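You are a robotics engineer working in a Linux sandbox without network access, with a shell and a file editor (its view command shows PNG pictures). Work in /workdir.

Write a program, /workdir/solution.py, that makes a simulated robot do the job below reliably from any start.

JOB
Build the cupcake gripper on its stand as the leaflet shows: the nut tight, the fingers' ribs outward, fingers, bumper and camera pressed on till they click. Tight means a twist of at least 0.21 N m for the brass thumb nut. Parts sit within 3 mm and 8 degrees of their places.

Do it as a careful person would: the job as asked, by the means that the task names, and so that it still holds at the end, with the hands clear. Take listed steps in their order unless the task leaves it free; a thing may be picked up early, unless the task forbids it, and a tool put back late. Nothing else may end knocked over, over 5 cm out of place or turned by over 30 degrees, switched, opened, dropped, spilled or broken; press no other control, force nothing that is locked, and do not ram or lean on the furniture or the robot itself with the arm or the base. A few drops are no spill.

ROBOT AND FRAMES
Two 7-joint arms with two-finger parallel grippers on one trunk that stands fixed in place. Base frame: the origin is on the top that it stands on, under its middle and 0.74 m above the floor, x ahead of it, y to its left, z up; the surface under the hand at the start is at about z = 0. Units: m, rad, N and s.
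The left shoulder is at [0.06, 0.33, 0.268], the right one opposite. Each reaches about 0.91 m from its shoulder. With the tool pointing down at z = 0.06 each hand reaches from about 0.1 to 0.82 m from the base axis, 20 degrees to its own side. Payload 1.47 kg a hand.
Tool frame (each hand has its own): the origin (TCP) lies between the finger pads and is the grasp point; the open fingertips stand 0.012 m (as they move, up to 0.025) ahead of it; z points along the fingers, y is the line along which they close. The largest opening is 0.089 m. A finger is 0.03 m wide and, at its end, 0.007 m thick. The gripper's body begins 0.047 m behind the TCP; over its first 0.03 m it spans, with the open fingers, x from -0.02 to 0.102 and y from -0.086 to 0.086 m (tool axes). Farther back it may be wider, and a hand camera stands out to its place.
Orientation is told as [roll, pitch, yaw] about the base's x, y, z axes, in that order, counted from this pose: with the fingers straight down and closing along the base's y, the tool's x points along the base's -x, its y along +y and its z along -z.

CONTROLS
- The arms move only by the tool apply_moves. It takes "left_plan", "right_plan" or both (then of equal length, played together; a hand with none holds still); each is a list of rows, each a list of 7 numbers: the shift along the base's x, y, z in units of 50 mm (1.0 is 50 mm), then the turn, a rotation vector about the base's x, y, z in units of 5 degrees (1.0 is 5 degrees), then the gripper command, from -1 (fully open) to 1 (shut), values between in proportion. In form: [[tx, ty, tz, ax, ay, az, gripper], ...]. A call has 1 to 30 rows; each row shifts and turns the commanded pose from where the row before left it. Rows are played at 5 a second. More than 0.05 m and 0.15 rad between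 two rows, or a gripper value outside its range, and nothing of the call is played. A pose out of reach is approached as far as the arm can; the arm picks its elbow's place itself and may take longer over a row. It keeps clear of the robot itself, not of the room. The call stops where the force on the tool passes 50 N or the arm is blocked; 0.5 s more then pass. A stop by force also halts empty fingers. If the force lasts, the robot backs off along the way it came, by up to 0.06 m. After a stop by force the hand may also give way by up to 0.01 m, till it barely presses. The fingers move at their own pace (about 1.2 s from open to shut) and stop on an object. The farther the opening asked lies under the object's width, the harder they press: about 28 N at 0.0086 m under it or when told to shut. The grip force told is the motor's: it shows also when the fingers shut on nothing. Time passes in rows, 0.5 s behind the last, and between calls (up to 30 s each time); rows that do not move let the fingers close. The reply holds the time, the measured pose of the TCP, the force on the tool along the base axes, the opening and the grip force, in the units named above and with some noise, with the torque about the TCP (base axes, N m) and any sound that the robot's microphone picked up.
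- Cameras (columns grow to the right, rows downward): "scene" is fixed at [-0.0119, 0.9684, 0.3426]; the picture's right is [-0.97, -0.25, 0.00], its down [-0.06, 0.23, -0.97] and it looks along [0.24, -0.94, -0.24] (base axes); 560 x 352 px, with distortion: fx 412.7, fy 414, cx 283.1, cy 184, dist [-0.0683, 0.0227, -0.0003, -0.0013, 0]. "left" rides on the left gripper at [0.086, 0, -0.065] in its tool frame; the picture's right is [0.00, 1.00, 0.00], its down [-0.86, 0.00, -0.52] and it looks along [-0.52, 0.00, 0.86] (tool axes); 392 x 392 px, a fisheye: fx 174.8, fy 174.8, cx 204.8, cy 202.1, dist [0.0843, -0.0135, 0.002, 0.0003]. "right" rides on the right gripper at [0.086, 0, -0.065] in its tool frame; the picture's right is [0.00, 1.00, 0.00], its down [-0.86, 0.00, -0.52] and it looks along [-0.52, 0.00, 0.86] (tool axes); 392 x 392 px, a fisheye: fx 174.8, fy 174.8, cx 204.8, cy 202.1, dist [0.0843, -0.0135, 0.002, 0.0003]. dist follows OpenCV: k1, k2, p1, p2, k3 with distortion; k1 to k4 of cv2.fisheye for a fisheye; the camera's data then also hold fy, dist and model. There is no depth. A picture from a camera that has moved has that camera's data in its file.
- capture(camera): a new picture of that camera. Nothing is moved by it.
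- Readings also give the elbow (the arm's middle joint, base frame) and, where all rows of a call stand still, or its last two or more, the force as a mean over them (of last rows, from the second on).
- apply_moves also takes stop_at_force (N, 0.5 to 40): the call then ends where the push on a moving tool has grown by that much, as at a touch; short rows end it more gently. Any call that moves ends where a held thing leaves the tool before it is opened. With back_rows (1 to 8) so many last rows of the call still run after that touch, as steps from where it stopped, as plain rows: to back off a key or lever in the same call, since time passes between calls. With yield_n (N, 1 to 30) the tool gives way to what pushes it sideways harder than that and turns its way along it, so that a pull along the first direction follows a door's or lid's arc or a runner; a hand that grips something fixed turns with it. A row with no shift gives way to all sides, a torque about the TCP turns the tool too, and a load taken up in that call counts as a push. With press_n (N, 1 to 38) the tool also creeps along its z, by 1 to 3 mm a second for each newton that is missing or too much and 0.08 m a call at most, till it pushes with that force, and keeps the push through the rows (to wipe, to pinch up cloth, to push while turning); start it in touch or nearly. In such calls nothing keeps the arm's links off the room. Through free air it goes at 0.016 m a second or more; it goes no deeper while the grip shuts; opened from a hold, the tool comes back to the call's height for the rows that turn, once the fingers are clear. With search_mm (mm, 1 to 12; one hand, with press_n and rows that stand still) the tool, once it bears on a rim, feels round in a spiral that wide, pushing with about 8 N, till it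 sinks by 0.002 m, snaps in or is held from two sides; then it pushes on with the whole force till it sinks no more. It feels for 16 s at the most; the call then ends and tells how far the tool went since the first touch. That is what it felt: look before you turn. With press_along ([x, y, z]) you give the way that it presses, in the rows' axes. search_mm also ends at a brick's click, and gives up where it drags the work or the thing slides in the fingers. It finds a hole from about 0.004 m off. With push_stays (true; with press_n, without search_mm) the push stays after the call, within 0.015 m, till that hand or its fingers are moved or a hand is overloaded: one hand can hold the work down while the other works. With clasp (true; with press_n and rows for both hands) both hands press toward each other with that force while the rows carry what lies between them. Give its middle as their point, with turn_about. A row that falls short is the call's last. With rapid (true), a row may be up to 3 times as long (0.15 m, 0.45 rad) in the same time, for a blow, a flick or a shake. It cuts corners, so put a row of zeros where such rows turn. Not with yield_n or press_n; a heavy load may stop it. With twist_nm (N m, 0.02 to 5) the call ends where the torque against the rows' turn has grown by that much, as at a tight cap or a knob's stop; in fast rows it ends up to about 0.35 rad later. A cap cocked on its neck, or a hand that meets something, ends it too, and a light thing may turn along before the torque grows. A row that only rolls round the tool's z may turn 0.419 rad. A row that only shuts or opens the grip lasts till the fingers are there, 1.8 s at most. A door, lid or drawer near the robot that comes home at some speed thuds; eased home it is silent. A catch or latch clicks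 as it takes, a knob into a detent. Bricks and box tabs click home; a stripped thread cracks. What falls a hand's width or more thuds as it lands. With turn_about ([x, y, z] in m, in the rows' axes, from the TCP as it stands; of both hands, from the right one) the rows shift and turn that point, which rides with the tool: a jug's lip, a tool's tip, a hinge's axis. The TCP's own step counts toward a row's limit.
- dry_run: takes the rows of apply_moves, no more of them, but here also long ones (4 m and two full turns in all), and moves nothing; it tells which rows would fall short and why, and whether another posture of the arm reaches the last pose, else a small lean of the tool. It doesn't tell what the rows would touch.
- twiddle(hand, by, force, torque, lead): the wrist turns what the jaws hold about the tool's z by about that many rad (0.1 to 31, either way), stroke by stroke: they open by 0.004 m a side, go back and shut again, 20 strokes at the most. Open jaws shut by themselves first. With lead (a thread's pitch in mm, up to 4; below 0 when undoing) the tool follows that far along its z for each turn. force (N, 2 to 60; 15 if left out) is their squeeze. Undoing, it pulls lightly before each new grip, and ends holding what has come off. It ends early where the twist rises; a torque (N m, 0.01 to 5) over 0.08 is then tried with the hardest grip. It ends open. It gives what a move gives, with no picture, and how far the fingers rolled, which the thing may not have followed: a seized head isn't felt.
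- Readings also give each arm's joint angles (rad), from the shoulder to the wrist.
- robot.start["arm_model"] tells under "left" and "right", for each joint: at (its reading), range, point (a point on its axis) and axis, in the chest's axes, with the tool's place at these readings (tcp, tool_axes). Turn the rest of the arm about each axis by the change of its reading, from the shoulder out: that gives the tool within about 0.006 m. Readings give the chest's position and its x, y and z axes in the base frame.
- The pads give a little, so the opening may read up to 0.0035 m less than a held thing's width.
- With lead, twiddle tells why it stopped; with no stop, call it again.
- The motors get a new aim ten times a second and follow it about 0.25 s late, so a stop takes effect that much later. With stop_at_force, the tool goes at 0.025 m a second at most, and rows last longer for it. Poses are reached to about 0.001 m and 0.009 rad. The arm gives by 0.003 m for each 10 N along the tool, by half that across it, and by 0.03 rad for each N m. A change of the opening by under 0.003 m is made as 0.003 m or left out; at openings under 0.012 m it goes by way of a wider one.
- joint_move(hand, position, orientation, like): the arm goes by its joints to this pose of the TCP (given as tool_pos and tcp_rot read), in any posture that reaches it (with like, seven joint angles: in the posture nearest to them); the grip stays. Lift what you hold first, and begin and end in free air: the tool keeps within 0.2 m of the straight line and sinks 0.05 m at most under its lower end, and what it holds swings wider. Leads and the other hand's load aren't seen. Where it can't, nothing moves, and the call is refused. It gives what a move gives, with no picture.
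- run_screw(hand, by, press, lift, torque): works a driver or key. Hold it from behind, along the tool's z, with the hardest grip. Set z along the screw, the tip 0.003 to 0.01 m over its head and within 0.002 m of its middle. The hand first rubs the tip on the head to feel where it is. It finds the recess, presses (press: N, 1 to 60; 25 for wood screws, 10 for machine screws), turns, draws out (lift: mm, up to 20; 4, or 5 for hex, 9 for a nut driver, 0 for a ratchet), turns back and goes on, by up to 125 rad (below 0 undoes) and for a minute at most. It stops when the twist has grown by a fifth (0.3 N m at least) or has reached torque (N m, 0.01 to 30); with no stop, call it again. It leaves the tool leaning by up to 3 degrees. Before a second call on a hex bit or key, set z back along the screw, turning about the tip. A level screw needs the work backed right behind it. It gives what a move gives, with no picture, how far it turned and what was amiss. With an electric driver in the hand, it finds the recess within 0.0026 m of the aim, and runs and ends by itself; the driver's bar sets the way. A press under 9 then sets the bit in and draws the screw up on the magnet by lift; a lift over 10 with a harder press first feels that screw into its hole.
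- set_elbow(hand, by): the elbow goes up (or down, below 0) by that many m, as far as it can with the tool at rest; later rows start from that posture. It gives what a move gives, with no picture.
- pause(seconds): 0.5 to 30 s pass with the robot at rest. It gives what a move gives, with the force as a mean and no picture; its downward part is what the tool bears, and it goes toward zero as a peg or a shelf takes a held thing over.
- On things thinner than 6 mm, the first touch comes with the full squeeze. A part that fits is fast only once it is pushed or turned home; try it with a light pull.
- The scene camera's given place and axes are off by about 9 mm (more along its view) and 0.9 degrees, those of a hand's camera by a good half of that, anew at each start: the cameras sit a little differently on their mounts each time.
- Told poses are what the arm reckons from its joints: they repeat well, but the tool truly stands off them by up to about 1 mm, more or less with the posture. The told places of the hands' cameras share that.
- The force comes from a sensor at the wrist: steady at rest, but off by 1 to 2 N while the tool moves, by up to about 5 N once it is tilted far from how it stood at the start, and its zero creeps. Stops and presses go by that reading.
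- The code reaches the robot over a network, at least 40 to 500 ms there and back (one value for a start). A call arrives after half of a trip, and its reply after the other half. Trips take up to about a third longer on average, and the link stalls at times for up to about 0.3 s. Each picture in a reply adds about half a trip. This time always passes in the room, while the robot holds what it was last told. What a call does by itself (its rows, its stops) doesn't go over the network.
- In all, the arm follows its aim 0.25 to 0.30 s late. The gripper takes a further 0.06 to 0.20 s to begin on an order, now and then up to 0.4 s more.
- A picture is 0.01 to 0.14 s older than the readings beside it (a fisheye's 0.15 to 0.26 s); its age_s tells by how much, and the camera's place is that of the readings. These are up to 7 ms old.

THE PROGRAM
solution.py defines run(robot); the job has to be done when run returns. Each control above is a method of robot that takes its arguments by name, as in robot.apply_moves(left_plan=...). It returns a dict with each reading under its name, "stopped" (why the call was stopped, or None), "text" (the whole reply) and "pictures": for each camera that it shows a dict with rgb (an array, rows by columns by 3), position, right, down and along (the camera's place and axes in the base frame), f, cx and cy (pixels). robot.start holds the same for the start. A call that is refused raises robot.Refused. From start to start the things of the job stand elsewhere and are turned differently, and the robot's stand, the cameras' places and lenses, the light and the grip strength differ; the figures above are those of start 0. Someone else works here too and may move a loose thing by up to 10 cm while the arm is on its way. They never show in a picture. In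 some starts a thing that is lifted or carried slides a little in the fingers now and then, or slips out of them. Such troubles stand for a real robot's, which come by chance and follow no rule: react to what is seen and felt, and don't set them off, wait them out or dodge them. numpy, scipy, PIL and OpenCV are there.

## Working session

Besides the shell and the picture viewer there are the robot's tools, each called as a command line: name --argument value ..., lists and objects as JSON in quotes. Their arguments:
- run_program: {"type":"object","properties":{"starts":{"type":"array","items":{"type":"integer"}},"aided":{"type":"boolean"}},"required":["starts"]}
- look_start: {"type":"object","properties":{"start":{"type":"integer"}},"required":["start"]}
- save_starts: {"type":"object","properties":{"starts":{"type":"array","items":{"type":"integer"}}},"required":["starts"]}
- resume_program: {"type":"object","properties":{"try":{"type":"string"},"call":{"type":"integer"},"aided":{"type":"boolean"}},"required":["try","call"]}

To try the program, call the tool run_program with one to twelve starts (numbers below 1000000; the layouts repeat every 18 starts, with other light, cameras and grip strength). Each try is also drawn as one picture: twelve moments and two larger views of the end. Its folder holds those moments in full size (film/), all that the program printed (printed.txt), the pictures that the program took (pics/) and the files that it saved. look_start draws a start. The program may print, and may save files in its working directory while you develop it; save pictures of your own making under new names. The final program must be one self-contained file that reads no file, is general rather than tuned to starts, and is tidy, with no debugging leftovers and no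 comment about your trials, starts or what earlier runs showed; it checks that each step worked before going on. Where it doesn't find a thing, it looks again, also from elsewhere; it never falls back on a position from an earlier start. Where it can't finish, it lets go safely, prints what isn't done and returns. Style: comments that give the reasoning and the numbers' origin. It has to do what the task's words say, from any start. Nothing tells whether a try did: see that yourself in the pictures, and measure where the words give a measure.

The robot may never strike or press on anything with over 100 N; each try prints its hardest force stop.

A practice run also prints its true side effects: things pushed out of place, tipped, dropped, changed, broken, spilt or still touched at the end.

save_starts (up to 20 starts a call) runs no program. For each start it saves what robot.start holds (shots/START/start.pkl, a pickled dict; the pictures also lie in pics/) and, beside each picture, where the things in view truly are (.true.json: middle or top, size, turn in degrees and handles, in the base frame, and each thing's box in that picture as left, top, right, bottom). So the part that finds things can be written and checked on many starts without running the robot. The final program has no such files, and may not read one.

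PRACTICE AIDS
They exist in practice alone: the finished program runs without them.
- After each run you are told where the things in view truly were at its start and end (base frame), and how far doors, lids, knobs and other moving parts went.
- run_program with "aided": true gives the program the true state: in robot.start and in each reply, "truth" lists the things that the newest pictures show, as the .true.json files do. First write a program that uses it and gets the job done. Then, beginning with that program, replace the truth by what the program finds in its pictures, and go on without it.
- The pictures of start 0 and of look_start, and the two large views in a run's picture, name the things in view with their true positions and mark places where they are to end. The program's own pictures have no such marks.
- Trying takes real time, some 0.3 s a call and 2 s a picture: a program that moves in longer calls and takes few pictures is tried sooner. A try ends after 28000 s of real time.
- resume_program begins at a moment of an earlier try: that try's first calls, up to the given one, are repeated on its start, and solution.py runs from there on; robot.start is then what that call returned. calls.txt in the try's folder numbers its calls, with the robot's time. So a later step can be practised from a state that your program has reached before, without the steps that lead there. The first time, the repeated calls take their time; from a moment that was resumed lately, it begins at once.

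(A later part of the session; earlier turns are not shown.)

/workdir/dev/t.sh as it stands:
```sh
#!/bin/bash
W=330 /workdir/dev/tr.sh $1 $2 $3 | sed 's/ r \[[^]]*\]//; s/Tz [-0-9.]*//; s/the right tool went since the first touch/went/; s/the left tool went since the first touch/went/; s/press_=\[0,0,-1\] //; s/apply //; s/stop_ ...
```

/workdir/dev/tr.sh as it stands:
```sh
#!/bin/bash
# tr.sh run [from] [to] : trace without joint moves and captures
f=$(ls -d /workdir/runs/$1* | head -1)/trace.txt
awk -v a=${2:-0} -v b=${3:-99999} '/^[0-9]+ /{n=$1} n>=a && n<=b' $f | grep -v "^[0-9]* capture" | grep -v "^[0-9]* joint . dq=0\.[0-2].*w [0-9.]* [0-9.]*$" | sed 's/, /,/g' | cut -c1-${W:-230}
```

```bash
cd /workdir; W=150 dev/t.sh 045_start87 135 600 | grep -E "mount|PRINT|STATE|capture|update" | grep -v "HELD\|INSPECT" | cut -c1-150 | head -130
```

```text
PRINT Trying again: FORCED mount tumble [357.0,-236.0,16.0] tilt 141.
    + new mount@[357.9,-239.4,19.0] y-99 r0 d0.31  truth[-0.9,3.4,-3.0] yaw-99.0 tilt141
STATE 147 mount
    ~ mount@[358.1,-238.6,20.8] y-107 r7 d0.21 by 25.1  truth[-1.1,2.6,-4.8] yaw-99.0 tilt141
    ~ mount@[357.9,-235.9,16.5] y-100 r4 d0.21 by 44.1  truth[-0.9,-0.1,-0.5] yaw-99.0 tilt141
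CHOSE mount@[357.9,-235.9,16.5] y-100 r4 d0.21 right pinch0 lean42 open44 cost1.3/2.4 final=False goal[353.0,-360.0,5.1] cpu95
PRINT Trying again: FORCED mount tumble [262.0,-433.0,12.0] tilt 90.
    + new mount@[260.1,-427.0,19.0] y-64 r0 d0.38  truth[1.9,-6.0,-7.0] yaw-74.0 tilt90
STATE 182 mount
    ~ mount@[285.9,-578.8,11.8] y-43 r3 d0.26 by 37.4  truth[-1.9,-0.2,0.2] yaw-46.0 tilt90
    ~ mount@[263.1,-432.7,11.8] y-74 r1 d0.20 by 35.3  truth[-1.1,-0.3,0.2] yaw-74.0 tilt90
CHOSE mount@[263.1,-432.7,11.8] y-74 r1 d0.20 right pinch2 lean45 open70 cost0.2/2.3 final=False goal[342.4,-358.6,0.0] cpu100
    ~ mount@[262.9,-432.2,11.8] y-73 r1 d0.17 by 1.0  truth[-0.9,-0.8,0.2] yaw-74.0 tilt90
    ~ mount@[341.6,-360.0,19.0] y28 r0 d0.18 by 2.2  truth[-0.6,0.0,0.0] yaw30.0 tilt0
STATE 207 mount
CHOSE mount@[341.6,-360.2,19.0] y28 r0 d0.20 right pinch0 lean0 open44 cost1.4/0.4 final=True goal[435.6,-101.9,68.0] cpu104
    ~ mount@[341.5,-359.9,19.0] y29 r0 d0.17 by 0.9  truth[-0.5,-0.1,0.0] yaw30.0 tilt0
PRINT Trying again: FORCED mount board [154.0,-2.0,34.0] tilt 0.
    + RAISED mount@[155.0,-1.9,34.0] y29 r0 d0.21  truth[-1.0,-0.1,0.0] yaw30.0 tilt0
STATE 376 mount
    ~ mount@[153.7,5.4,34.0] y-85 r0 d0.21 by 50.4  truth[0.3,-7.4,0.0] yaw30.0 tilt0
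CHOSE mount@[153.7,5.4,34.0] y-85 r0 d0.21 right pinch-1 lean0 open46 cost0.6/1.5 final=False goal[337.2,-360.0,0.0] cpu270
    ~ mount@[45.5,142.1,19.0] y-58 r0 d0.20 by 0.3  truth[-0.5,-1.1,0.0] yaw-59.0 tilt0
    ~ mount@[154.4,-1.3,34.0] y30 r0 d0.17 by 49.9  truth[-0.4,-0.7,0.0] yaw30.0 tilt0
PRINT Trying again: the mount is not where it was.
STATE 391 mount
CHOSE mount@[154.6,-1.3,34.0] y30 r0 d0.20 left pinch-1 lean0 open44 cost1.0/0.5 final=False goal[301.4,42.4,0.0] cpu275
    ~ mount@[154.9,-1.7,34.0] y30 r0 d0.18 by 0.7  truth[-0.9,-0.3,0.0] yaw30.0 tilt0
PRINT Trying again: FORCED mount tumble [304.0,-307.0,20.0] tilt 142.
    + new mount@[304.4,-306.7,19.0] y-161 r0 d0.29  truth[-0.4,-0.3,1.0] yaw-155.0 tilt142
STATE 431 mount
    ~ mount@[304.8,-306.4,20.8] y-158 r7 d0.20 by 25.0  truth[-0.8,-0.6,-0.8] yaw-155.0 tilt142
CHOSE mount@[304.0,-306.6,20.8] y-156 r7 d0.20 left pinch0 lean7 open44 cost0.2/2.4 final=False goal[442.4,-341.4,0.0] cpu282
    ~ mount@[305.9,-306.8,20.1] y-149 r2 d0.17 by 41.2  truth[-1.9,-0.2,-0.1] yaw-155.0 tilt142
PRINT Trying again: the mount is not where it was.
STATE 449 mount
CHOSE mount@[306.1,-307.3,20.1] y-148 r2 d0.20 left pinch0 lean43 open44 cost1.2/1.4 final=False goal[266.8,-408.3,7.2] cpu286
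    ~ mount@[305.8,-306.7,20.1] y-146 r2 d0.18 by 1.3  truth[-1.8,-0.3,-0.1] yaw-155.0 tilt142
    ~ mount@[261.6,-417.3,20.8] y-121 r7 d0.19 by 3.9  truth[-1.6,-2.7,-0.8] yaw-120.0 tilt48
STATE 481 mount
CHOSE mount@[261.7,-419.3,20.8] y-127 r7 d0.20 right pinch0 lean47 open44 cost3.2/0.7 final=False goal[337.2,-360.0,0.0] cpu292
    ~ mount@[259.6,-420.0,20.8] y-120 r7 d0.17 by 4.6  truth[0.4,0.0,-0.8] yaw-120.0 tilt48
PRINT Trying again: the mount is not where it was.
STATE 494 mount
CHOSE mount@[260.2,-419.5,20.8] y-121 r7 d0.20 right pinch0 lean37 open44 cost2.8/0.2 final=False goal[337.2,-360.0,0.0] cpu296
    ~ mount@[260.0,-419.9,20.8] y-120 r7 d0.17 by 0.6  truth[0.0,-0.1,-0.8] yaw-120.0 tilt48
    ~ mount@[338.2,-359.8,19.0] y179 r0 d0.18 by 2.7  truth[-1.2,-0.2,-0.0] yaw180.0 tilt0
STATE 519 mount
CHOSE mount@[337.8,-359.6,19.0] y179 r0 d0.20 right pinch0 lean0 open44 cost1.5/0.5 final=True goal[371.9,-165.5,68.0] cpu300
    ~ mount@[338.1,-359.8,19.0] y179 r0 d0.17 by 0.5  truth[-1.1,-0.2,0.0] yaw180.0 tilt0
STATE 543 mount
CHOSE mount@[139.9,207.7,19.0] y87 r0 d0.20 right pinch0 lean0 open44 cost2.3/0.5 final=True goal[371.9,-101.9,68.0] cpu303
    ~ mount@[138.9,208.0,19.0] y89 r0 d0.17 by 1.9  truth[-0.9,-1.0,0.0] yaw90.0 tilt0
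    ~ mount@[45.3,142.2,19.0] y-58 r0 d0.18 by 0.3  truth[-0.3,-1.2,0.0] yaw-59.0 tilt0
STATE 570 mount
CHOSE mount@[45.6,142.2,19.0] y-58 r0 d0.20 right pinch0 lean0 open44 cost0.9/0.6 final=True goal[434.8,-166.3,68.0] cpu307
    ~ mount@[45.7,141.8,19.0] y-59 r0 d0.17 by 0.7  truth[-0.7,-0.8,0.0] yaw-59.0 tilt0
    + new mount@[142.2,153.1,19.0] y-63 r0 d0.22  truth[-0.2,-1.1,0.0] yaw-63.0 tilt0
PRINT Trying again: the jaws shut to 0.0 mm on the mount.
STATE 591 mount
CHOSE mount@[143.0,153.5,19.0] y-60 r0 d0.20 right pinch0 lean0 open44 cost0.1/0.6 final=True goal[434.8,-166.3,68.0] cpu311
```

```bash
cd /workdir; W=150 dev/t.sh 045_start88 310 400 | grep -E "mount|PRINT|STATE|capture|update" | grep -v "INSPECT" | cut -c1-150 | head -60
```

```text
    HELD mount@[415.5,71.9,168.5] y-83 r0 d0.00 tilt29  truth[-93.5,-43.9,-155.5] yaw122.0 tilt62
PRINT Trying again: FORCED mount tumble [322.0,28.0,13.0] tilt 62.
    + new mount@[324.1,27.7,19.0] y113 r0 d0.32  truth[-2.1,0.3,-6.0] yaw122.0 tilt62
STATE 323 mount
    ~ mount@[318.4,26.9,11.8] y130 r3 d0.21 by 33.3  truth[3.6,1.1,1.2] yaw122.0 tilt62
CHOSE mount@[318.4,26.9,11.8] y130 r3 d0.21 left pinch2 lean45 open70 cost1.0/1.1 final=False goal[382.4,-1.4,0.0] cpu48
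    ~ mount@[321.7,28.8,19.0] y115 r0 d0.18 by 32.7  truth[0.3,-0.8,-6.0] yaw122.0 tilt62
PRINT Trying again: the mount is not where it was.
STATE 333 mount
CHOSE mount@[326.1,28.7,19.0] y111 r0 d0.20 left pinch0 lean0 open44 cost0.3/0.5 final=True goal[294.3,-179.7,68.0] cpu50
    ~ mount@[320.3,28.1,11.8] y128 r3 d0.17 by 33.8  truth[1.7,-0.1,1.2] yaw122.0 tilt62
PRINT Trying again: the mount is not where it was.
STATE 340 mount
CHOSE mount@[320.3,28.1,11.8] y128 r3 d0.17 right pinch2 lean45 open70 cost1.7/1.2 final=False goal[382.7,0.0,0.0] cpu52
    ~ mount@[323.0,28.8,19.0] y114 r0 d0.17 by 33.1  truth[-1.0,-0.8,-6.0] yaw122.0 tilt62
PRINT Trying again: the mount is not where it was.
STATE 350 mount
    ~ mount@[319.0,27.2,11.8] y129 r3 d0.20 by 32.6  truth[3.0,0.8,1.2] yaw122.0 tilt62
CHOSE mount@[319.0,27.2,11.8] y129 r3 d0.20 left pinch2 lean45 open70 cost0.5/1.4 final=False goal[382.4,-1.4,0.0] cpu55
    HELD mount@[379.2,0.0,93.6] y-30 r0 d0.00 tilt0  truth[0.8,1.0,3.4] yaw-30.0 tilt29
    ~ mount@[392.7,14.4,11.8] y-37 r1 d0.18 by 48.4  truth[1.3,0.6,0.2] yaw-37.0 tilt90
STATE 377 mount
CHOSE mount@[392.7,14.4,11.8] y-37 r1 d0.18 left pinch2 lean45 open70 cost0.6/1.6 final=False goal[422.4,158.6,0.0] cpu58
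    HELD mount@[416.3,326.2,136.3] y150 r7 d0.00 tilt35  truth[-159.3,-103.2,-124.3] yaw-166.0 tilt90
PRINT Trying again: FORCED mount tumble [257.0,223.0,12.0] tilt 90.
    + new mount@[258.3,224.6,19.0] y-33 r0 d0.38  truth[-1.3,-1.6,-7.0] yaw-166.0 tilt90
STATE 398 mount
    ~ mount@[256.6,223.0,11.8] y-167 r3 d0.21 by 51.9  truth[0.4,0.0,0.2] yaw-166.0 tilt90
CHOSE mount@[256.6,223.0,11.8] y-167 r3 d0.21 right pinch3 lean0 open58 cost0.2/0.4 final=False goal[368.1,-15.1,11.7] cpu62
```

run_program --starts '[89,90,91,92,93,94,95,96]' --aided true

```text
start 89: the program ran to its end; ended at 3819 s after 1943 calls; force stops 0; side effects: none; picture: runs/046_start89/film.png
truly, at the start (base frame, m): orange cross hub middle [0.346, 0.283, 0.008], turned -117.0 degrees; white finger mount middle [0.075, 0.142, 0.019], turned -25.0 degrees; white finger mount middle [0.344, 0.423, 0.019], turned 31.0 degrees; white finger mount middle [0.138, 0.185, 0.019], turned 93.0 degrees; white finger mount middle [0.103, 0.433, 0.019], turned 29.0 degrees; red clamp disc middle [0.355, -0.122, 0.005], turned -151.0 degrees; brass thumb nut middle [0.229, 0.002, 0.008], turned -169.0 degrees; green palm bumper middle [0.2, -0.061, 0.009], turned 157.0 degrees; black camera middle [0.016, -0.122, 0.012], turned -158.0 degrees; blue finger middle [0.262, -0.212, 0.011], turned 63.0 degrees; blue finger middle [0.123, -0.054, 0.011], turned -56.0 degrees; blue finger middle [0.418, 0.032, 0.011], turned -1.0 degrees; blue finger middle [0.301, -0.021, 0.011], turned -18.0 degrees; cupcake gripper leaflet middle [0.559, 0.12, 0.133], turned -90.0 degrees; parts board middle [0.2, 0.355, 0.008], turned -90.0 degrees
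truly, at the end (base frame, m): orange cross hub middle [0.29, 0.12, 0.074], turned -90.0 degrees; white finger mount middle [0.332, 0.12, 0.087], turned 0.0 degrees; white finger mount middle [0.291, 0.162, 0.087], turned 90.0 degrees; white finger mount middle [0.291, 0.079, 0.087], turned -90.0 degrees; red clamp disc middle [0.355, -0.122, 0.005], turned -151.0 degrees; brass thumb nut middle [0.229, 0.002, 0.008], turned -169.0 degrees; green palm bumper middle [0.2, -0.061, 0.009], turned 157.0 degrees; black camera middle [0.016, -0.122, 0.012], turned -158.0 degrees; blue finger middle [0.262, -0.212, 0.011], turned 63.0 degrees; blue finger middle [0.123, -0.054, 0.011], turned -56.0 degrees; blue finger middle [0.416, 0.03, 0.011], turned 1.0 degrees; blue finger middle [0.301, -0.021, 0.011], turned -18.0 degrees
[83] Trying again: FORCED mount tumble [451.0, 66.0, 19.0] tilt 140.
[105] Trying again: the jaws shut to 37.1 mm on the mount.
[151] Trying again: FORCED mount tumble [594.0, -85.0, 16.0] tilt 49.
[461] Trying again: FORCED mount tumble [598.0, -224.0, 16.0] tilt 141.
[778] Trying again: the jaws shut to 18.0 mm on the mount.
[795] Trying again: FORCED mount board [213.0, 386.0, 34.0] tilt 0.
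[1037] Trying again: FORCED mount tumble [69.0, 159.0, 12.0] tilt 90.
[1449] Trying again: the right arm stopped on its way: stopped (right hand): the held thing left the tool; the commanded pose is now the measured one.
[1940] Not finished, since no mount was found. Left to do: fit 1 x mount, fit 1 x disc, fit 1 x nut, fit 1 x bumper, fit 4 x finger, fit 1 x camera, tighten the nut.
[1943] calls 1943 pics 398 cpu 661

start 90: the program ran to its end; ended at 1161 s after 595 calls; force stops 0; side effects: none; picture: runs/046_start90/film.png
truly, at the start (base frame, m): orange cross hub middle [0.393, 0.222, 0.008], turned 82.0 degrees; white finger mount middle [0.118, 0.465, 0.019], turned -123.0 degrees; white finger mount middle [0.351, 0.345, 0.019], turned 111.0 degrees; white finger mount middle [0.454, 0.088, 0.019], turned 90.0 degrees; white finger mount middle [0.196, 0.14, 0.019], turned 57.0 degrees; red clamp disc middle [0.116, -0.035, 0.005], turned -21.0 degrees; brass thumb nut middle [0.506, -0.17, 0.008], turned 98.0 degrees; green palm bumper middle [0.423, -0.167, 0.009], turned 175.0 degrees; black camera middle [0.429, -0.019, 0.012], turned -115.0 degrees; blue finger middle [0.129, 0.041, 0.011], turned -88.0 degrees; blue finger middle [0.351, -0.359, 0.011], turned 60.0 degrees; blue finger middle [0.33, -0.051, 0.011], turned -160.0 degrees; blue finger middle [0.216, -0.102, 0.011], turned 107.0 degrees; cupcake gripper leaflet middle [0.608, 0.083, 0.133], turned -90.0 degrees; parts board middle [0.25, 0.305, 0.008], turned -90.0 degrees
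truly, at the end (base frame, m): orange cross hub middle [0.34, 0.07, 0.074], turned 90.0 degrees; white finger mount middle [0.341, 0.112, 0.087], turned 90.0 degrees; white finger mount middle [0.341, 0.029, 0.087], turned -90.0 degrees; white finger mount middle [0.382, 0.07, 0.087], turned -1.0 degrees; white finger mount middle [0.299, 0.071, 0.087], turned -180.0 degrees; red clamp disc middle [0.116, -0.035, 0.005], turned -21.0 degrees; brass thumb nut middle [0.506, -0.17, 0.008], turned 98.0 degrees; green palm bumper middle [0.423, -0.167, 0.009], turned 175.0 degrees; black camera middle [0.429, -0.019, 0.012], turned -115.0 degrees; blue finger middle [0.129, 0.041, 0.011], turned -88.0 degrees; blue finger middle [0.351, -0.361, 0.011], turned 64.0 degrees; blue finger middle [0.33, -0.051, 0.011], turned -160.0 degrees; blue finger middle [0.216, -0.102, 0.011], turned 107.0 degrees
[112] Trying again: FORCED mount tumble [568.0, -326.0, 12.0] tilt 90.
[139] Trying again: FORCED mount tumble [340.0, -317.0, 12.0] tilt 90.
[166] Trying again: FORCED mount board [261.0, 233.0, 34.0] tilt 0.
[257] Trying again: FORCED mount tumble [386.0, 268.0, 12.0] tilt 90.
[298] Trying again: FORCED mount tumble [424.0, 487.0, 12.0] tilt 90.
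[591] Not finished, since dev stop. Left to do: fit 1 x disc, fit 1 x nut, fit 1 x bumper, fit 4 x finger, fit 1 x camera, tighten the nut.
[595] calls 595 pics 99 cpu 186

start 91: the program ran to its end; ended at 1845 s after 764 calls; force stops 0; side effects: none; picture: runs/046_start91/film.png
truly, at the start (base frame, m): orange cross hub middle [0.39, 0.084, 0.008], turned 6.0 degrees; white finger mount middle [0.297, 0.208, 0.02], turned 164.0 degrees; white finger mount middle [0.111, 0.196, 0.019], turned -23.0 degrees; white finger mount middle [0.138, 0.065, 0.019], turned -90.0 degrees; white finger mount middle [0.341, -0.189, 0.019], turned 126.0 degrees; red clamp disc middle [0.183, -0.14, 0.005], turned 10.0 degrees; brass thumb nut middle [0.278, -0.353, 0.008], turned -50.0 degrees; green palm bumper middle [0.363, -0.363, 0.009], turned 161.0 degrees; black camera middle [0.479, -0.053, 0.012], turned 155.0 degrees; blue finger middle [0.221, -0.002, 0.011], turned 57.0 degrees; blue finger middle [0.331, -0.255, 0.011], turned 74.0 degrees; blue finger middle [0.209, -0.489, 0.011], turned -79.0 degrees; blue finger middle [0.429, -0.388, 0.011], turned 157.0 degrees; cupcake gripper leaflet middle [0.603, -0.077, 0.133], turned -91.0 degrees; parts board middle [0.25, 0.155, 0.008], turned -90.0 degrees
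truly, at the end (base frame, m): orange cross hub middle [0.341, -0.079, 0.074], turned 0.0 degrees; white finger mount middle [0.382, -0.08, 0.087], turned 0.0 degrees; white finger mount middle [0.34, -0.121, 0.087], turned -90.0 degrees; white finger mount middle [0.299, -0.08, 0.087], turned -179.0 degrees; white finger mount middle [0.34, -0.038, 0.087], turned 90.0 degrees; red clamp disc middle [0.183, -0.14, 0.005], turned 10.0 degrees; brass thumb nut middle [0.278, -0.353, 0.008], turned -50.0 degrees; green palm bumper middle [0.363, -0.363, 0.009], turned 161.0 degrees; black camera middle [0.479, -0.053, 0.012], turned 155.0 degrees; blue finger middle [0.221, -0.002, 0.011], turned 57.0 degrees; blue finger middle [0.331, -0.255, 0.011], turned 74.0 degrees; blue finger middle [0.209, -0.489, 0.011], turned -79.0 degrees; blue finger middle [0.429, -0.388, 0.011], turned 157.0 degrees
[79] Trying again: FORCED mount board [263.0, 156.0, 34.0] tilt 0.
[175] Trying again: FORCED mount tumble [656.0, 366.0, 16.0] tilt 136.
[200] Trying again: the mount is not where it was.
[209] Trying again: the mount is not where it was.
[225] Trying again: the mount is not where it was.
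[241] Trying again: the mount is not where it was.
[256] Trying again: the mount is not where it was.
[279] Trying again: FORCED mount tumble [147.0, -50.0, 12.0] tilt 90.
[305] Trying again: FORCED mount board [230.0, 117.0, 27.0] tilt 90.
[431] Trying again: the mount is not where it was.
[482] Trying again: FORCED mount tumble [216.0, -60.0, 12.0] tilt 90.
[501] Trying again: the mount is not where it was.
[662] Trying again: the mount did not go home.
[698] Trying again: the mount is not where it was.
[708] Trying again: the left arm stopped on its way: stopped (left hand): the held thing left the tool; the commanded pose is now the measured one.
[760] Not finished, since dev stop. Left to do: fit 1 x disc, fit 1 x nut, fit 1 x bumper, fit 4 x finger, fit 1 x camera, tighten the nut.
[764] calls 764 pics 123 cpu 235

start 92: the program ran to its end; ended at 1182 s after 514 calls; force stops 0; side effects: none; picture: runs/046_start92/film.png
truly, at the start (base frame, m): orange cross hub middle [0.431, 0.274, 0.008], turned 175.0 degrees; white finger mount middle [0.167, 0.207, 0.019], turned 114.0 degrees; white finger mount middle [0.143, 0.018, 0.019], turned 32.0 degrees; white finger mount middle [0.361, -0.123, 0.019], turned -173.0 degrees; white finger mount middle [0.396, 0.146, 0.019], turned 39.0 degrees; red clamp disc middle [0.273, -0.138, 0.005], turned 85.0 degrees; brass thumb nut middle [0.418, -0.353, 0.008], turned 144.0 degrees; green palm bumper middle [0.371, -0.174, 0.009], turned -104.0 degrees; black camera middle [0.396, -0.47, 0.012], turned -48.0 degrees; blue finger middle [0.186, -0.277, 0.011], turned 52.0 degrees; blue finger middle [0.365, -0.257, 0.011], turned -151.0 degrees; blue finger middle [0.458, -0.02,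 0.011], turned -20.0 degrees; blue finger middle [0.125, -0.159, 0.011], turned 117.0 degrees; cupcake gripper leaflet middle [0.607, -0.035, 0.133], turned -91.0 degrees; parts board middle [0.25, 0.205, 0.008], turned -90.0 degrees
truly, at the end (base frame, m): orange cross hub middle [0.34, -0.03, 0.074], turned 180.0 degrees; white finger mount middle [0.167, 0.207, 0.019], turned 114.0 degrees; white finger mount middle [0.317, 0.097, 0.013], turned -54.0 degrees; white finger mount middle [0.399, 0.288, 0.012], turned -11.0 degrees; white finger mount middle [0.36, 0.22, 0.013], turned 65.0 degrees; red clamp disc middle [0.273, -0.138, 0.005], turned 85.0 degrees; brass thumb nut middle [0.418, -0.353, 0.008], turned 144.0 degrees; green palm bumper middle [0.371, -0.174, 0.009], turned -104.0 degrees; black camera middle [0.396, -0.47, 0.012], turned -48.0 degrees; blue finger middle [0.186, -0.277, 0.011], turned 52.0 degrees; blue finger middle [0.365, -0.257, 0.011], turned -151.0 degrees; blue finger middle [0.458, -0.02, 0.011], turned -20.0 degrees; blue finger middle [0.125, -0.159, 0.011], turned 117.0 degrees
[72] Trying again: the mount is not where it was.
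[92] Trying again: FORCED mount tumble [399.0, 288.0, 12.0] tilt 90.
[113] Trying again: the mount is not where it was.
[118] Trying again: the mount is not where it was.
[122] Trying again: the mount is not where it was.
[126] Trying again: the mount is not where it was.
[130] Trying again: the mount is not where it was.
[144] Trying again: the mount is not where it was.
[150] Trying again: the mount is not where it was.
[159] Trying again: the mount is not where it was.
[174] Trying again: FORCED mount tumble [360.0, 220.0, 13.0] tilt 62.
[215] Trying again: FORCED mount tumble [300.0, 136.0, 16.0] tilt 90.
[244] Trying again: the left arm stopped on its way: stopped (left hand): the held thing left the tool; the commanded pose is now the measured one.
[290] Trying again: FORCED mount tumble [328.0, 131.0, 26.0] tilt 90.
[308] Trying again: the mount is not where it was.
[335] Trying again: the jaws shut to 27.2 mm on the mount.
[352] Trying again: the mount is not where it was.
[400] Trying again: the mount is not where it was.
[407] Trying again: the mount is not where it was.
[423] Trying again: the left arm stopped on its way: stopped in row 11 (left hand): the held thing left the tool; the commanded pose is now the measured one.
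[441] Trying again: the mount is not where it was.
[453] Trying again: the mount is not where it was.
[459] Trying again: the mount is not where it was.
[471] Trying again: the mount is not where it was.
[477] Trying again: the mount is not where it was.
[493] Trying again: the mount is not where it was.
[498] Trying again: the mount is not where it was.
[508] Trying again: the mount is not where it was.
[508] Not finished, since the mount would not go into its place. Left to do: fit 4 x mount, fit 1 x disc, fit 1 x nut, fit 1 x bumper, fit 4 x finger, fit 1 x camera, tighten the nut.
[513] calls 513 pics 81 cpu 169

start 93: the program ran to its end; ended at 1816 s after 839 calls; force stops 0; side effects: none; picture: runs/046_start93/film.png
truly, at the start (base frame, m): orange cross hub middle [0.407, 0.241, 0.008], turned 105.0 degrees; white finger mount middle [0.266, 0.167, 0.019], turned 22.0 degrees; white finger mount middle [0.41, 0.389, 0.019], turned -117.0 degrees; white finger mount middle [0.104, 0.133, 0.019], turned -178.0 degrees; white finger mount middle [0.18, 0.076, 0.019], turned -159.0 degrees; red clamp disc middle [0.248, -0.075, 0.005], turned 20.0 degrees; brass thumb nut middle [0.424, -0.03, 0.008], turned 177.0 degrees; green palm bumper middle [0.123, -0.016, 0.009], turned 80.0 degrees; black camera middle [0.224, 0.014, 0.012], turned -171.0 degrees; blue finger middle [0.212, -0.158, 0.011], turned 64.0 degrees; blue finger middle [0.436, -0.142, 0.011], turned -111.0 degrees; blue finger middle [0.458, 0.069, 0.011], turned -42.0 degrees; blue finger middle [0.34, -0.078, 0.011], turned -179.0 degrees; cupcake gripper leaflet middle [0.609, 0.07, 0.133], turned -90.0 degrees; parts board middle [0.25, 0.305, 0.008],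 turned -90.0 degrees
truly, at the end (base frame, m): orange cross hub middle [0.339, 0.07, 0.074], turned 90.0 degrees; white finger mount middle [0.381, 0.07, 0.087], turned 1.0 degrees; white finger mount middle [0.339, 0.029, 0.087], turned -89.0 degrees; white finger mount middle [0.339, 0.112, 0.087], turned 90.0 degrees; white finger mount middle [0.298, 0.071, 0.087], turned -180.0 degrees; red clamp disc middle [0.248, -0.075, 0.005], turned 20.0 degrees; brass thumb nut middle [0.424, -0.03, 0.008], turned 177.0 degrees; green palm bumper middle [0.123, -0.016, 0.009], turned 80.0 degrees; black camera middle [0.224, 0.014, 0.012], turned -171.0 degrees; blue finger middle [0.212, -0.158, 0.011], turned 64.0 degrees; blue finger middle [0.436, -0.142, 0.011], turned -111.0 degrees; blue finger middle [0.458, 0.069, 0.011], turned -42.0 degrees; blue finger middle [0.34, -0.078, 0.011], turned -179.0 degrees
[76] Trying again: FORCED mount board [230.0, 227.0, 34.0] tilt 0.
[169] Trying again: FORCED mount tumble [547.0, -329.0, 16.0] tilt 141.
[246] Trying again: FORCED mount tumble [360.0, -335.0, 12.0] tilt 90.
[371] Trying again: the mount is not where it was.
[400] Trying again: FORCED mount tumble [392.0, -296.0, 12.0] tilt 90.
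[426] Trying again: FORCED mount board [257.0, 223.0, 34.0] tilt 0.
[543] Trying again: the mount is not where it was.
[551] Trying again: the mount is not where it was.
[559] Trying again: the mount is not where it was.
[567] Trying again: the mount is not where it was.
[581] Trying again: the mount is not where it was.
[794] Trying again: the mount is not where it was.
[835] Not finished, since dev stop. Left to do: fit 1 x disc, fit 1 x nut, fit 1 x bumper, fit 4 x finger, fit 1 x camera, tighten the nut.
[839] calls 839 pics 144 cpu 345

start 94: the program ran to its end; ended at 790 s after 448 calls; force stops 0; side effects: none; picture: runs/046_start94/film.png
truly, at the start (base frame, m): orange cross hub middle [0.401, 0.194, 0.008], turned -44.0 degrees; white finger mount middle [0.172, 0.146, 0.019], turned -104.0 degrees; white finger mount middle [0.125, -0.099, 0.019], turned -177.0 degrees; white finger mount middle [0.25, -0.139, 0.019], turned 116.0 degrees; white finger mount middle [0.439, -0.051, 0.019], turned 137.0 degrees; red clamp disc middle [0.23, -0.235, 0.005], turned 85.0 degrees; brass thumb nut middle [0.299, -0.232, 0.008], turned 50.0 degrees; green palm bumper middle [0.513, -0.436, 0.009], turned -125.0 degrees; black camera middle [0.377, -0.362, 0.012], turned 138.0 degrees; blue finger middle [0.21, -0.379, 0.011], turned 107.0 degrees; blue finger middle [0.474, -0.326, 0.011], turned 35.0 degrees; blue finger middle [0.212, -0.475, 0.011], turned -153.0 degrees; blue finger middle [0.416, -0.474, 0.011], turned -86.0 degrees; cupcake gripper leaflet middle [0.609, -0.049, 0.133], turned -92.0 degrees; parts board middle [0.25, 0.155, 0.008], turned -90.0 degrees
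truly, at the end (base frame, m): orange cross hub middle [0.34, -0.08, 0.074], turned -90.0 degrees; white finger mount middle [0.34, -0.121, 0.087], turned -89.0 degrees; white finger mount middle [0.298, -0.08, 0.087], turned -179.0 degrees; white finger mount middle [0.34, -0.038, 0.087], turned 91.0 degrees; white finger mount middle [0.382, -0.08, 0.087], turned 1.0 degrees; red clamp disc middle [0.23, -0.235, 0.005], turned 85.0 degrees; brass thumb nut middle [0.299, -0.232, 0.008], turned 50.0 degrees; green palm bumper middle [0.513, -0.436, 0.009], turned -125.0 degrees; black camera middle [0.377, -0.362, 0.012], turned 138.0 degrees; blue finger middle [0.21, -0.379, 0.011], turned 107.0 degrees; blue finger middle [0.474, -0.326, 0.011], turned 35.0 degrees; blue finger middle [0.212, -0.475, 0.011], turned -153.0 degrees; blue finger middle [0.416, -0.474, 0.011], turned -86.0 degrees
[79] Trying again: FORCED mount tumble [377.0, 308.0, 16.0] tilt 141.
[111] Trying again: FORCED mount tumble [207.0, -47.0, 13.0] tilt 62.
[139] Trying again: FORCED mount tumble [352.0, 206.0, 16.0] tilt 141.
[237] Trying again: FORCED mount tumble [310.0, -177.0, 19.0] tilt 180.
[271] Trying again: FORCED mount tumble [549.0, 305.0, 12.0] tilt 90.
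[443] Not finished, since dev stop. Left to do: fit 1 x disc, fit 1 x nut, fit 1 x bumper, fit 4 x finger, fit 1 x camera, tighten the nut.
[448] calls 448 pics 69 cpu 74

start 95: the program ran to its end; ended at 981 s after 515 calls; force stops 0; side effects: none; picture: runs/046_start95/film.png
truly, at the start (base frame, m): orange cross hub middle [0.391, 0.173, 0.008], turned -110.0 degrees; white finger mount middle [0.195, 0.255, 0.019], turned 90.0 degrees; white finger mount middle [0.379, 0.344, 0.019], turned -176.0 degrees; white finger mount middle [0.279, 0.402, 0.019], turned 118.0 degrees; white finger mount middle [0.432, -0.152, 0.019], turned -23.0 degrees; red clamp disc middle [0.292, -0.162, 0.005], turned -158.0 degrees; brass thumb nut middle [0.174, -0.251, 0.008], turned -18.0 degrees; green palm bumper middle [0.267, -0.293, 0.009], turned -175.0 degrees; black camera middle [0.256, -0.386, 0.012], turned -140.0 degrees; blue finger middle [0.089, -0.14, 0.011], turned 44.0 degrees; blue finger middle [0.4, -0.34, 0.011], turned -90.0 degrees; blue finger middle [0.177, -0.05, 0.011], turned -43.0 degrees; blue finger middle [0.412, -0.443, 0.011], turned -103.0 degrees; cupcake gripper leaflet middle [0.599, -0.034, 0.133], turned -89.0 degrees; parts board middle [0.25, 0.205, 0.008], turned -90.0 degrees
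truly, at the end (base frame, m): orange cross hub middle [0.34, -0.03, 0.074], turned -90.0 degrees; white finger mount middle [0.341, 0.012, 0.087], turned 90.0 degrees; white finger mount middle [0.299, -0.03, 0.087], turned 179.0 degrees; white finger mount middle [0.341, -0.072, 0.087], turned -91.0 degrees; white finger mount middle [0.382, -0.031, 0.087], turned -1.0 degrees; red clamp disc middle [0.292, -0.162, 0.005], turned -158.0 degrees; brass thumb nut middle [0.174, -0.251, 0.008], turned -18.0 degrees; green palm bumper middle [0.267, -0.293, 0.009], turned -175.0 degrees; black camera middle [0.256, -0.386, 0.012], turned -140.0 degrees; blue finger middle [0.089, -0.14, 0.011], turned 44.0 degrees; blue finger middle [0.4, -0.34, 0.011], turned -90.0 degrees; blue finger middle [0.177, -0.05, 0.011], turned -43.0 degrees; blue finger middle [0.412, -0.443, 0.011], turned -103.0 degrees
[82] Trying again: FORCED mount tumble [319.0, 216.0, 12.0] tilt 90.
[184] Trying again: FORCED mount tumble [346.0, 112.0, 12.0] tilt 90.
[214] Trying again: FORCED mount tumble [449.0, 206.0, 12.0] tilt 90.
[244] Trying again: FORCED mount board [234.0, 293.0, 34.0] tilt 0.
[375] Trying again: the mount is not where it was.
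[396] Trying again: FORCED mount tumble [345.0, -136.0, 12.0] tilt 90.
[455] Trying again: the mount is not where it was.
[509] Not finished, since dev stop. Left to do: fit 1 x disc, fit 1 x nut, fit 1 x bumper, fit 4 x finger, fit 1 x camera, tighten the nut.
[515] calls 515 pics 92 cpu 92

start 96: the program ran to its end; ended at 1819 s after 980 calls; force stops 0; side effects: none; picture: runs/046_start96/film.png
truly, at the start (base frame, m): orange cross hub middle [0.317, 0.178, 0.008], turned 91.0 degrees; white finger mount middle [0.382, 0.295, 0.019], turned -121.0 degrees; white finger mount middle [0.201, -0.044, 0.019], turned -112.0 degrees; white finger mount middle [0.191, -0.276, 0.019], turned -40.0 degrees; white finger mount middle [0.089, 0.055, 0.019], turned 19.0 degrees; red clamp disc middle [0.292, -0.296, 0.005], turned 0.0 degrees; brass thumb nut middle [0.27, -0.194, 0.008], turned -84.0 degrees; green palm bumper middle [0.396, 0.01, 0.009], turned 50.0 degrees; black camera middle [0.163, -0.334, 0.012], turned -5.0 degrees; blue finger middle [0.294, 0.01, 0.011], turned 92.0 degrees; blue finger middle [0.084, -0.079, 0.011], turned 140.0 degrees; blue finger middle [0.396, -0.286, 0.011], turned -67.0 degrees; blue finger middle [0.386, -0.398, 0.011], turned -134.0 degrees; cupcake gripper leaflet middle [0.559, -0.08, 0.133], turned -90.0 degrees
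truly, at the end (base frame, m): orange cross hub middle [0.29, -0.08, 0.074], turned 90.0 degrees; white finger mount middle [0.29, -0.039, 0.087], turned 90.0 degrees; white finger mount middle [0.331, -0.081, 0.087], turned 0.0 degrees; white finger mount middle [0.29, -0.122, 0.087], turned -90.0 degrees; white finger mount middle [0.248, -0.08, 0.087], turned 180.0 degrees; red clamp disc middle [0.292, -0.296, 0.005], turned 0.0 degrees; brass thumb nut middle [0.27, -0.194, 0.008], turned -84.0 degrees; green palm bumper middle [0.396, 0.01, 0.009], turned 50.0 degrees; black camera middle [0.163, -0.334, 0.012], turned -5.0 degrees; blue finger middle [0.294, 0.01, 0.011], turned 92.0 degrees; blue finger middle [0.084, -0.079, 0.011], turned 140.0 degrees; blue finger middle [0.396, -0.286, 0.011], turned -67.0 degrees; blue finger middle [0.386, -0.398, 0.011], turned -134.0 degrees
[204] Trying again: FORCED mount tumble [166.0, -466.0, 12.0] tilt 90.
[372] Trying again: the arm fell short.
[389] Trying again: the arm fell short.
[413] Trying again: FORCED mount board [220.0, 76.0, 34.0] tilt 0.
[567] Trying again: FORCED mount tumble [269.0, -259.0, 12.0] tilt 87.
[609] Trying again: FORCED mount tumble [407.0, -213.0, 12.0] tilt 90.
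[652] Trying again: FORCED mount tumble [592.0, 387.0, 12.0] tilt 90.
[742] Trying again: the mount is not where it was.
[750] Trying again: the mount is not where it was.
[758] Trying again: the mount is not where it was.
[766] Trying again: the mount is not where it was.
[781] Trying again: the mount is not where it was.
[924] Trying again: the mount is not where it was.
[975] Not finished, since dev stop. Left to do: fit 1 x disc, fit 1 x nut, fit 1 x bumper, fit 4 x finger, fit 1 x camera, tighten the nut.
[980] calls 980 pics 183 cpu 325
```

```bash
cd /workdir; f(){ echo "== $1"; W=150 dev/t.sh $1 $2 $3 | grep -E "~ mount|new mount|lost mount|RAISED|PRINT|CHOSE" | sed 's/ open[0-9]* cost[^ ]*//; s/ cpu.*//' | cut -c1-125; }; f 046_start92 60 175; f 046_start96 735 800; f 046_start93 535 590;  f 046_start91 175 262
```

```text
== 046_start92
CHOSE mount@[360.7,-122.2,19.0] y-173 r0 d0.23 left pinch2 lean0 final=False goal[420.0,317.3,0.0]
PRINT Trying again: the mount is not where it was.
CHOSE mount@[360.8,-120.9,19.0] y-179 r0 d0.21 left pinch2 lean0 final=False goal[420.0,317.3,0.0]
PRINT Trying again: FORCED mount tumble [399.0,288.0,12.0] tilt 90.
    + new mount@[405.3,287.2,19.0] y130 r0 d0.36  truth[-6.3,0.8,-7.0] yaw-11.0 tilt90
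    ~ mount@[395.6,145.2,19.0] y36 r0 d0.20 by 2.1  truth[0.4,0.8,-0.0] yaw39.0 tilt0
    ~ mount@[402.7,271.4,19.0] y-29 r0 d0.30 by 61.0  truth[-3.7,16.6,-7.0] yaw-11.0 tilt90
CHOSE mount@[395.6,145.2,19.0] y36 r0 d0.20 right pinch0 lean0 final=True goal[385.4,-30.2,68.0]
    - lost mount@[395.6,145.2,19.0] y36 r0 d0.27
    ~ mount@[173.2,207.2,19.0] y83 r0 d0.33 by 20.9  truth[-6.2,-0.2,0.0] yaw114.0 tilt0
    ~ mount@[397.8,287.4,11.8] y-14 r1 d0.17 by 45.9  truth[1.2,0.6,0.2] yaw-11.0 tilt90
    + new mount@[427.0,76.1,11.8] y55 r1 d0.20  truth[1.0,0.9,0.2] yaw50.0 tilt90
PRINT Trying again: the mount is not where it was.
CHOSE mount@[427.0,76.1,11.8] y55 r1 d0.20 right pinch2 lean45 final=False goal[400.0,157.3,0.0]
PRINT Trying again: the mount is not where it was.
CHOSE mount@[437.3,72.7,11.7] y43 r1 d0.21 right pinch2 lean45 final=False goal[400.0,157.3,0.0]
    ~ mount@[440.0,64.3,11.7] y25 r1 d0.19 by 16.8  truth[-12.0,12.7,0.3] yaw50.0 tilt90
PRINT Trying again: the mount is not where it was.
CHOSE mount@[440.0,64.3,11.7] y25 r1 d0.19 right pinch2 lean45 final=False goal[400.0,157.3,0.0]
    ~ mount@[432.1,48.0,11.7] y-127 r1 d0.20 by 67.7  truth[-4.1,29.0,0.3] yaw50.0 tilt90
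PRINT Trying again: the mount is not where it was.
CHOSE mount@[432.1,48.0,11.7] y-127 r1 d0.20 right pinch3 lean0 final=False goal[388.1,175.1,11.8]
    ~ mount@[427.5,76.8,11.8] y48 r1 d0.18 by 76.7  truth[0.5,0.2,0.2] yaw50.0 tilt90
PRINT Trying again: the mount is not where it was.
CHOSE mount@[427.5,76.8,11.8] y48 r1 d0.18 left pinch2 lean45 final=False goal[397.6,161.4,0.0]
    ~ mount@[438.3,68.5,11.8] y18 r1 d0.19 by 26.8  truth[-10.3,8.5,0.2] yaw50.0 tilt90
PRINT Trying again: the mount is not where it was.
CHOSE mount@[438.3,68.5,11.8] y18 r1 d0.19 left pinch2 lean45 final=False goal[397.6,161.4,0.0]
    ~ mount@[431.9,58.1,11.8] y-91 r1 d0.20 by 54.1  truth[-3.9,18.9,0.2] yaw50.0 tilt90
PRINT Trying again: the mount is not where it was.
CHOSE mount@[431.9,58.1,11.8] y-91 r1 d0.20 right pinch3 lean0 final=False goal[384.9,148.1,11.7]
    ~ mount@[427.8,76.9,11.8] y50 r1 d0.17 by 66.8  truth[0.2,0.1,0.2] yaw50.0 tilt90
PRINT Trying again: the mount is not where it was.
CHOSE mount@[427.8,76.9,11.8] y50 r1 d0.17 right pinch2 lean45 final=False goal[242.7,-460.0,0.0]
    ~ mount@[428.4,77.7,11.8] y50 r1 d0.17 by 1.1  truth[-0.4,-0.7,0.2] yaw50.0 tilt90
PRINT Trying again: FORCED mount tumble [360.0,220.0,13.0] tilt 62.
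== 046_start96
    ~ mount@[340.0,141.5,19.0] y32 r0 d0.17 by 2.1  truth[-0.0,-0.5,0.0] yaw30.0 tilt0
    ~ mount@[342.5,139.2,19.0] y24 r0 d0.19 by 6.6  truth[-2.5,1.8,-0.0] yaw30.0 tilt0
CHOSE mount@[342.5,139.2,19.0] y24 r0 d0.19 right pinch0 lean0 final=True goal[335.5,-79.5,68.0]
    ~ mount@[340.3,141.1,19.0] y31 r0 d0.16 by 6.1  truth[-0.3,-0.1,0.0] yaw30.0 tilt0
PRINT Trying again: the mount is not where it was.
    ~ mount@[342.1,139.8,19.0] y25 r0 d0.19 by 5.2  truth[-2.1,1.2,-0.0] yaw30.0 tilt0
CHOSE mount@[342.1,139.8,19.0] y25 r0 d0.19 right pinch0 lean0 final=True goal[335.5,-79.5,68.0]
    ~ mount@[340.7,141.3,19.0] y30 r0 d0.16 by 4.5  truth[-0.7,-0.3,0.0] yaw30.0 tilt0
PRINT Trying again: the mount is not where it was.
    ~ mount@[342.3,139.2,19.0] y24 r0 d0.19 by 5.2  truth[-2.3,1.8,-0.0] yaw30.0 tilt0
CHOSE mount@[342.3,139.2,19.0] y24 r0 d0.19 right pinch0 lean0 final=True goal[335.5,-79.5,68.0]
    ~ mount@[340.3,141.1,19.0] y31 r0 d0.16 by 5.7  truth[-0.3,-0.1,0.0] yaw30.0 tilt0
PRINT Trying again: the mount is not where it was.
    ~ mount@[342.1,139.5,19.0] y25 r0 d0.19 by 5.2  truth[-2.1,1.5,-0.0] yaw30.0 tilt0
CHOSE mount@[342.1,139.5,19.0] y25 r0 d0.19 right pinch0 lean0 final=True goal[335.5,-79.5,68.0]
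    ~ mount@[340.3,141.5,19.0] y30 r0 d0.16 by 5.3  truth[-0.3,-0.5,0.0] yaw30.0 tilt0
PRINT Trying again: the mount is not where it was.
    ~ mount@[342.2,139.5,19.0] y25 r0 d0.19 by 5.2  truth[-2.2,1.5,-0.0] yaw30.0 tilt0
CHOSE mount@[342.2,139.5,19.0] y25 r0 d0.19 left pinch0 lean0 final=True goal[335.5,-79.5,68.0]
    ~ mount@[339.3,140.9,19.0] y30 r0 d0.17 by 5.2  truth[0.7,0.1,0.0] yaw30.0 tilt0
PRINT Trying again: the mount is not where it was.
    ~ mount@[340.0,141.3,19.0] y30 r0 d0.20 by 0.8  truth[0.0,-0.3,-0.0] yaw30.0 tilt0
CHOSE mount@[340.0,141.3,19.0] y30 r0 d0.20 left pinch0 lean0 final=True goal[335.5,-79.5,68.0]
    ~ mount@[341.0,141.6,19.0] y29 r0 d0.16 by 1.2  truth[-1.0,-0.6,0.0] yaw30.0 tilt0
== 046_start93
    ~ mount@[399.2,261.0,19.0] y31 r0 d0.18 by 2.4  truth[0.8,-0.0,0.0] yaw30.0 tilt0
CHOSE mount@[400.1,258.8,19.0] y24 r0 d0.20 right pinch0 lean0 final=True goal[339.2,114.9,68.0]
    ~ mount@[399.0,259.5,19.0] y31 r0 d0.17 by 4.3  truth[1.0,1.5,0.0] yaw30.0 tilt0
PRINT Trying again: the mount is not where it was.
CHOSE mount@[400.2,258.9,19.0] y23 r0 d0.20 right pinch0 lean0 final=True goal[339.2,114.9,68.0]
    ~ mount@[398.9,259.6,19.0] y31 r0 d0.17 by 4.8  truth[1.1,1.4,0.0] yaw30.0 tilt0
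PRINT Trying again: the mount is not where it was.
CHOSE mount@[400.2,259.2,19.0] y24 r0 d0.20 right pinch0 lean0 final=True goal[339.2,114.9,68.0]
    ~ mount@[399.0,259.5,19.0] y31 r0 d0.17 by 4.1  truth[1.0,1.5,0.0] yaw30.0 tilt0
PRINT Trying again: the mount is not where it was.
CHOSE mount@[400.2,258.9,19.0] y24 r0 d0.20 right pinch0 lean0 final=True goal[339.6,24.9,68.0]
    ~ mount@[399.5,260.5,19.0] y32 r0 d0.17 by 5.2  truth[0.5,0.5,0.0] yaw30.0 tilt0
PRINT Trying again: the mount is not where it was.
CHOSE mount@[400.0,259.1,19.0] y24 r0 d0.20 left pinch0 lean0 final=True goal[339.6,24.9,68.0]
    ~ mount@[399.2,260.0,19.0] y30 r0 d0.17 by 4.1  truth[0.8,1.0,0.0] yaw30.0 tilt0
PRINT Trying again: the mount is not where it was.
    ~ mount@[399.4,260.3,19.0] y29 r0 d0.20 by 1.0  truth[0.6,0.7,-0.0] yaw30.0 tilt0
CHOSE mount@[399.4,260.3,19.0] y29 r0 d0.20 left pinch0 lean0 final=True goal[339.2,114.9,68.0]
== 046_start91
PRINT Trying again: FORCED mount tumble [656.0,366.0,16.0] tilt 136.
    + new mount@[654.0,365.1,19.0] y-50 r0 d0.40  truth[2.0,0.9,-3.0] yaw-47.0 tilt136
    ~ mount@[259.1,153.8,34.0] y-39 r0 d0.19 by 63.0  truth[3.9,2.2,0.0] yaw-39.0 tilt0
CHOSE mount@[259.1,153.8,34.0] y-39 r0 d0.19 right pinch-1 lean0 final=False goal[401.4,97.6,0.0]
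    ~ mount@[111.0,196.8,19.0] y-24 r0 d0.18 by 0.7  truth[0.0,-0.8,0.0] yaw-23.0 tilt0
    ~ mount@[297.9,208.6,19.0] y161 r0 d0.19 by 1.1  truth[-0.9,-0.6,1.0] yaw164.0 tilt6
    ~ mount@[263.7,155.4,34.0] y-39 r0 d0.16 by 4.9  truth[-0.7,0.6,0.0] yaw-39.0 tilt0
PRINT Trying again: the mount is not where it was.
    ~ mount@[264.7,159.0,34.0] y-32 r0 d0.20 by 6.4  truth[-1.7,-3.0,0.0] yaw-39.0 tilt0
CHOSE mount@[264.7,159.0,34.0] y-32 r0 d0.20 right pinch-1 lean0 final=False goal[401.4,97.6,0.0]
    ~ mount@[110.8,197.0,19.0] y-23 r0 d0.18 by 0.4  truth[0.2,-1.0,0.0] yaw-23.0 tilt0
    ~ mount@[297.9,208.6,19.0] y161 r0 d0.19 by 0.1  truth[-0.9,-0.6,1.0] yaw164.0 tilt6
    ~ mount@[263.3,155.7,34.0] y-39 r0 d0.16 by 6.6  truth[-0.3,0.3,0.0] yaw-39.0 tilt0
PRINT Trying again: the mount is not where it was.
    ~ mount@[264.4,158.1,34.0] y-34 r0 d0.20 by 5.1  truth[-1.4,-2.1,0.0] yaw-39.0 tilt0
CHOSE mount@[264.4,158.1,34.0] y-34 r0 d0.20 left pinch-1 lean0 final=False goal[402.4,101.4,0.0]
    ~ mount@[297.5,208.4,19.0] y161 r0 d0.18 by 0.6  truth[-0.5,-0.4,1.0] yaw164.0 tilt6
    ~ mount@[262.9,155.8,34.0] y-39 r0 d0.15 by 5.1  truth[0.1,0.2,0.0] yaw-39.0 tilt0
PRINT Trying again: the mount is not where it was.
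    ~ mount@[264.2,159.4,34.0] y-32 r0 d0.19 by 7.1  truth[-1.2,-3.4,0.0] yaw-39.0 tilt0
CHOSE mount@[264.2,159.4,34.0] y-32 r0 d0.19 right pinch-1 lean0 final=False goal[402.4,98.6,0.0]
    ~ mount@[297.6,208.4,19.0] y162 r0 d0.20 by 0.5  truth[-0.6,-0.4,1.0] yaw164.0 tilt6
    ~ mount@[262.3,156.2,34.0] y-39 r0 d0.17 by 7.1  truth[0.7,-0.2,0.0] yaw-39.0 tilt0
PRINT Trying again: the mount is not where it was.
    ~ mount@[264.6,159.2,34.0] y-31 r0 d0.20 by 7.5  truth[-1.6,-3.2,0.0] yaw-39.0 tilt0
CHOSE mount@[264.6,159.2,34.0] y-31 r0 d0.20 left pinch-1 lean0 final=False goal[402.4,98.6,0.0]
    ~ mount@[297.3,208.6,19.0] y161 r0 d0.19 by 0.6  truth[-0.3,-0.6,1.0] yaw164.0 tilt6
    ~ mount@[262.0,156.7,34.0] y-39 r0 d0.15 by 7.3  truth[1.0,-0.7,0.0] yaw-39.0 tilt0
PRINT Trying again: the mount is not where it was.
    ~ mount@[263.6,157.9,34.0] y-35 r0 d0.19 by 3.9  truth[-0.6,-1.9,0.0] yaw-39.0 tilt0
CHOSE mount@[263.6,157.9,34.0] y-35 r0 d0.19 left pinch-1 lean0 final=False goal[401.4,102.4,0.0]
```

```bash
cd /workdir; W=170 dev/t.sh 046_start89 1425 1475 | cut -c1-170 | head -60; grep -c capture runs/046_start89/trace.txt
```

```text
INSPECT True mount@[289.7,78.0,87.0] y-90 r0 d0.17 [0.96 0.87]  truth[0.3,1.0,0.0] yaw-91.0 tilt0 hub hub@[289.8,120.2,73.5] y-0 r0 d0.16  truth[0.2,-0.2,0.5] yaw-90.0 ti
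STATE 1425 mount
1429 r n=3 p [543.7,-222.4,152.2] F [0.7,0.9,-0.4]  w 60.0 0.0
    ~ mount@[597.6,-224.0,16.5] y-145 r4 d0.20 by 42.4  truth[0.4,0.0,-0.5] yaw-146.0 tilt141
    ~ mount@[597.3,-224.7,16.5] y-146 r4 d0.20 by 1.0  truth[0.7,0.7,-0.5] yaw-146.0 tilt141
CHOSE mount@[597.3,-224.7,16.5] y-146 r4 d0.20 right pinch0 lean42 open44 cost2.2/2.3 final=False goal[346.5,288.7,5.1] cpu549
1438 r n=3 p [553.9,-254.6,77.0] F [0.6,1.0,-0.3]  w 44.1 0.1
    ~ mount@[597.3,-224.0,16.5] y-146 r4 d0.18 by 0.9  truth[0.7,-0.0,-0.5] yaw-146.0 tilt141
1440 r s5 n=5 d=[26.3,19.7,-35.4] p [579.8,-234.7,41.1] F [0.4,0.4,-0.4]  w 44.1 0.1
1441 r s5 n=2 d=[0.4,-0.2,0.5] p [580.6,-234.9,42.5] F [0.8,0.6,-0.5]  w 44.1 0.0
1442 r s5 n=2 d=[-0.4,0.0,-0.9] p [579.8,-234.7,41.1] F [0.4,1.2,-0.7]  w 44.1 0.0
1443 r s5 n=5 d=[7.1,4.3,-8.4] p [587.1,-230.7,32.3] F [0.4,0.8,-0.2]  w 44.1 0.0
1444 r n=3 p [587.0,-230.8,32.3] F [0.5,0.8,-0.3]  w 24.1 27.9
1445 r n=6 d=[-0.1,0.4,60.4] p [586.8,-230.6,93.1] F [0.5,0.9,-0.7]  w 24.1 28.1
PRINT Trying again: the right arm stopped on its way: stopped: the held thing left the tool; the commanded pose is now the measured one.
1450 r s5 n=5 d=[0.0,0.0,60.0] p [349.7,283.6,401.4] F [0.3,0.4,-1.1]  w 0.0 15.4
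1451 r n=3 p [349.8,283.7,401.4] F [0.3,0.3,-0.8]  w 60.3 0.1
    + new mount@[443.0,203.6,19.0] y-136 r0 d0.33  truth[1.0,-0.6,-7.0] yaw100.0 tilt90
    + new nut@[685.9,351.6,8.0] y0 r0 d0.44  truth[-456.9,-349.6,-0.0] yaw-169.0 tilt0
396
```

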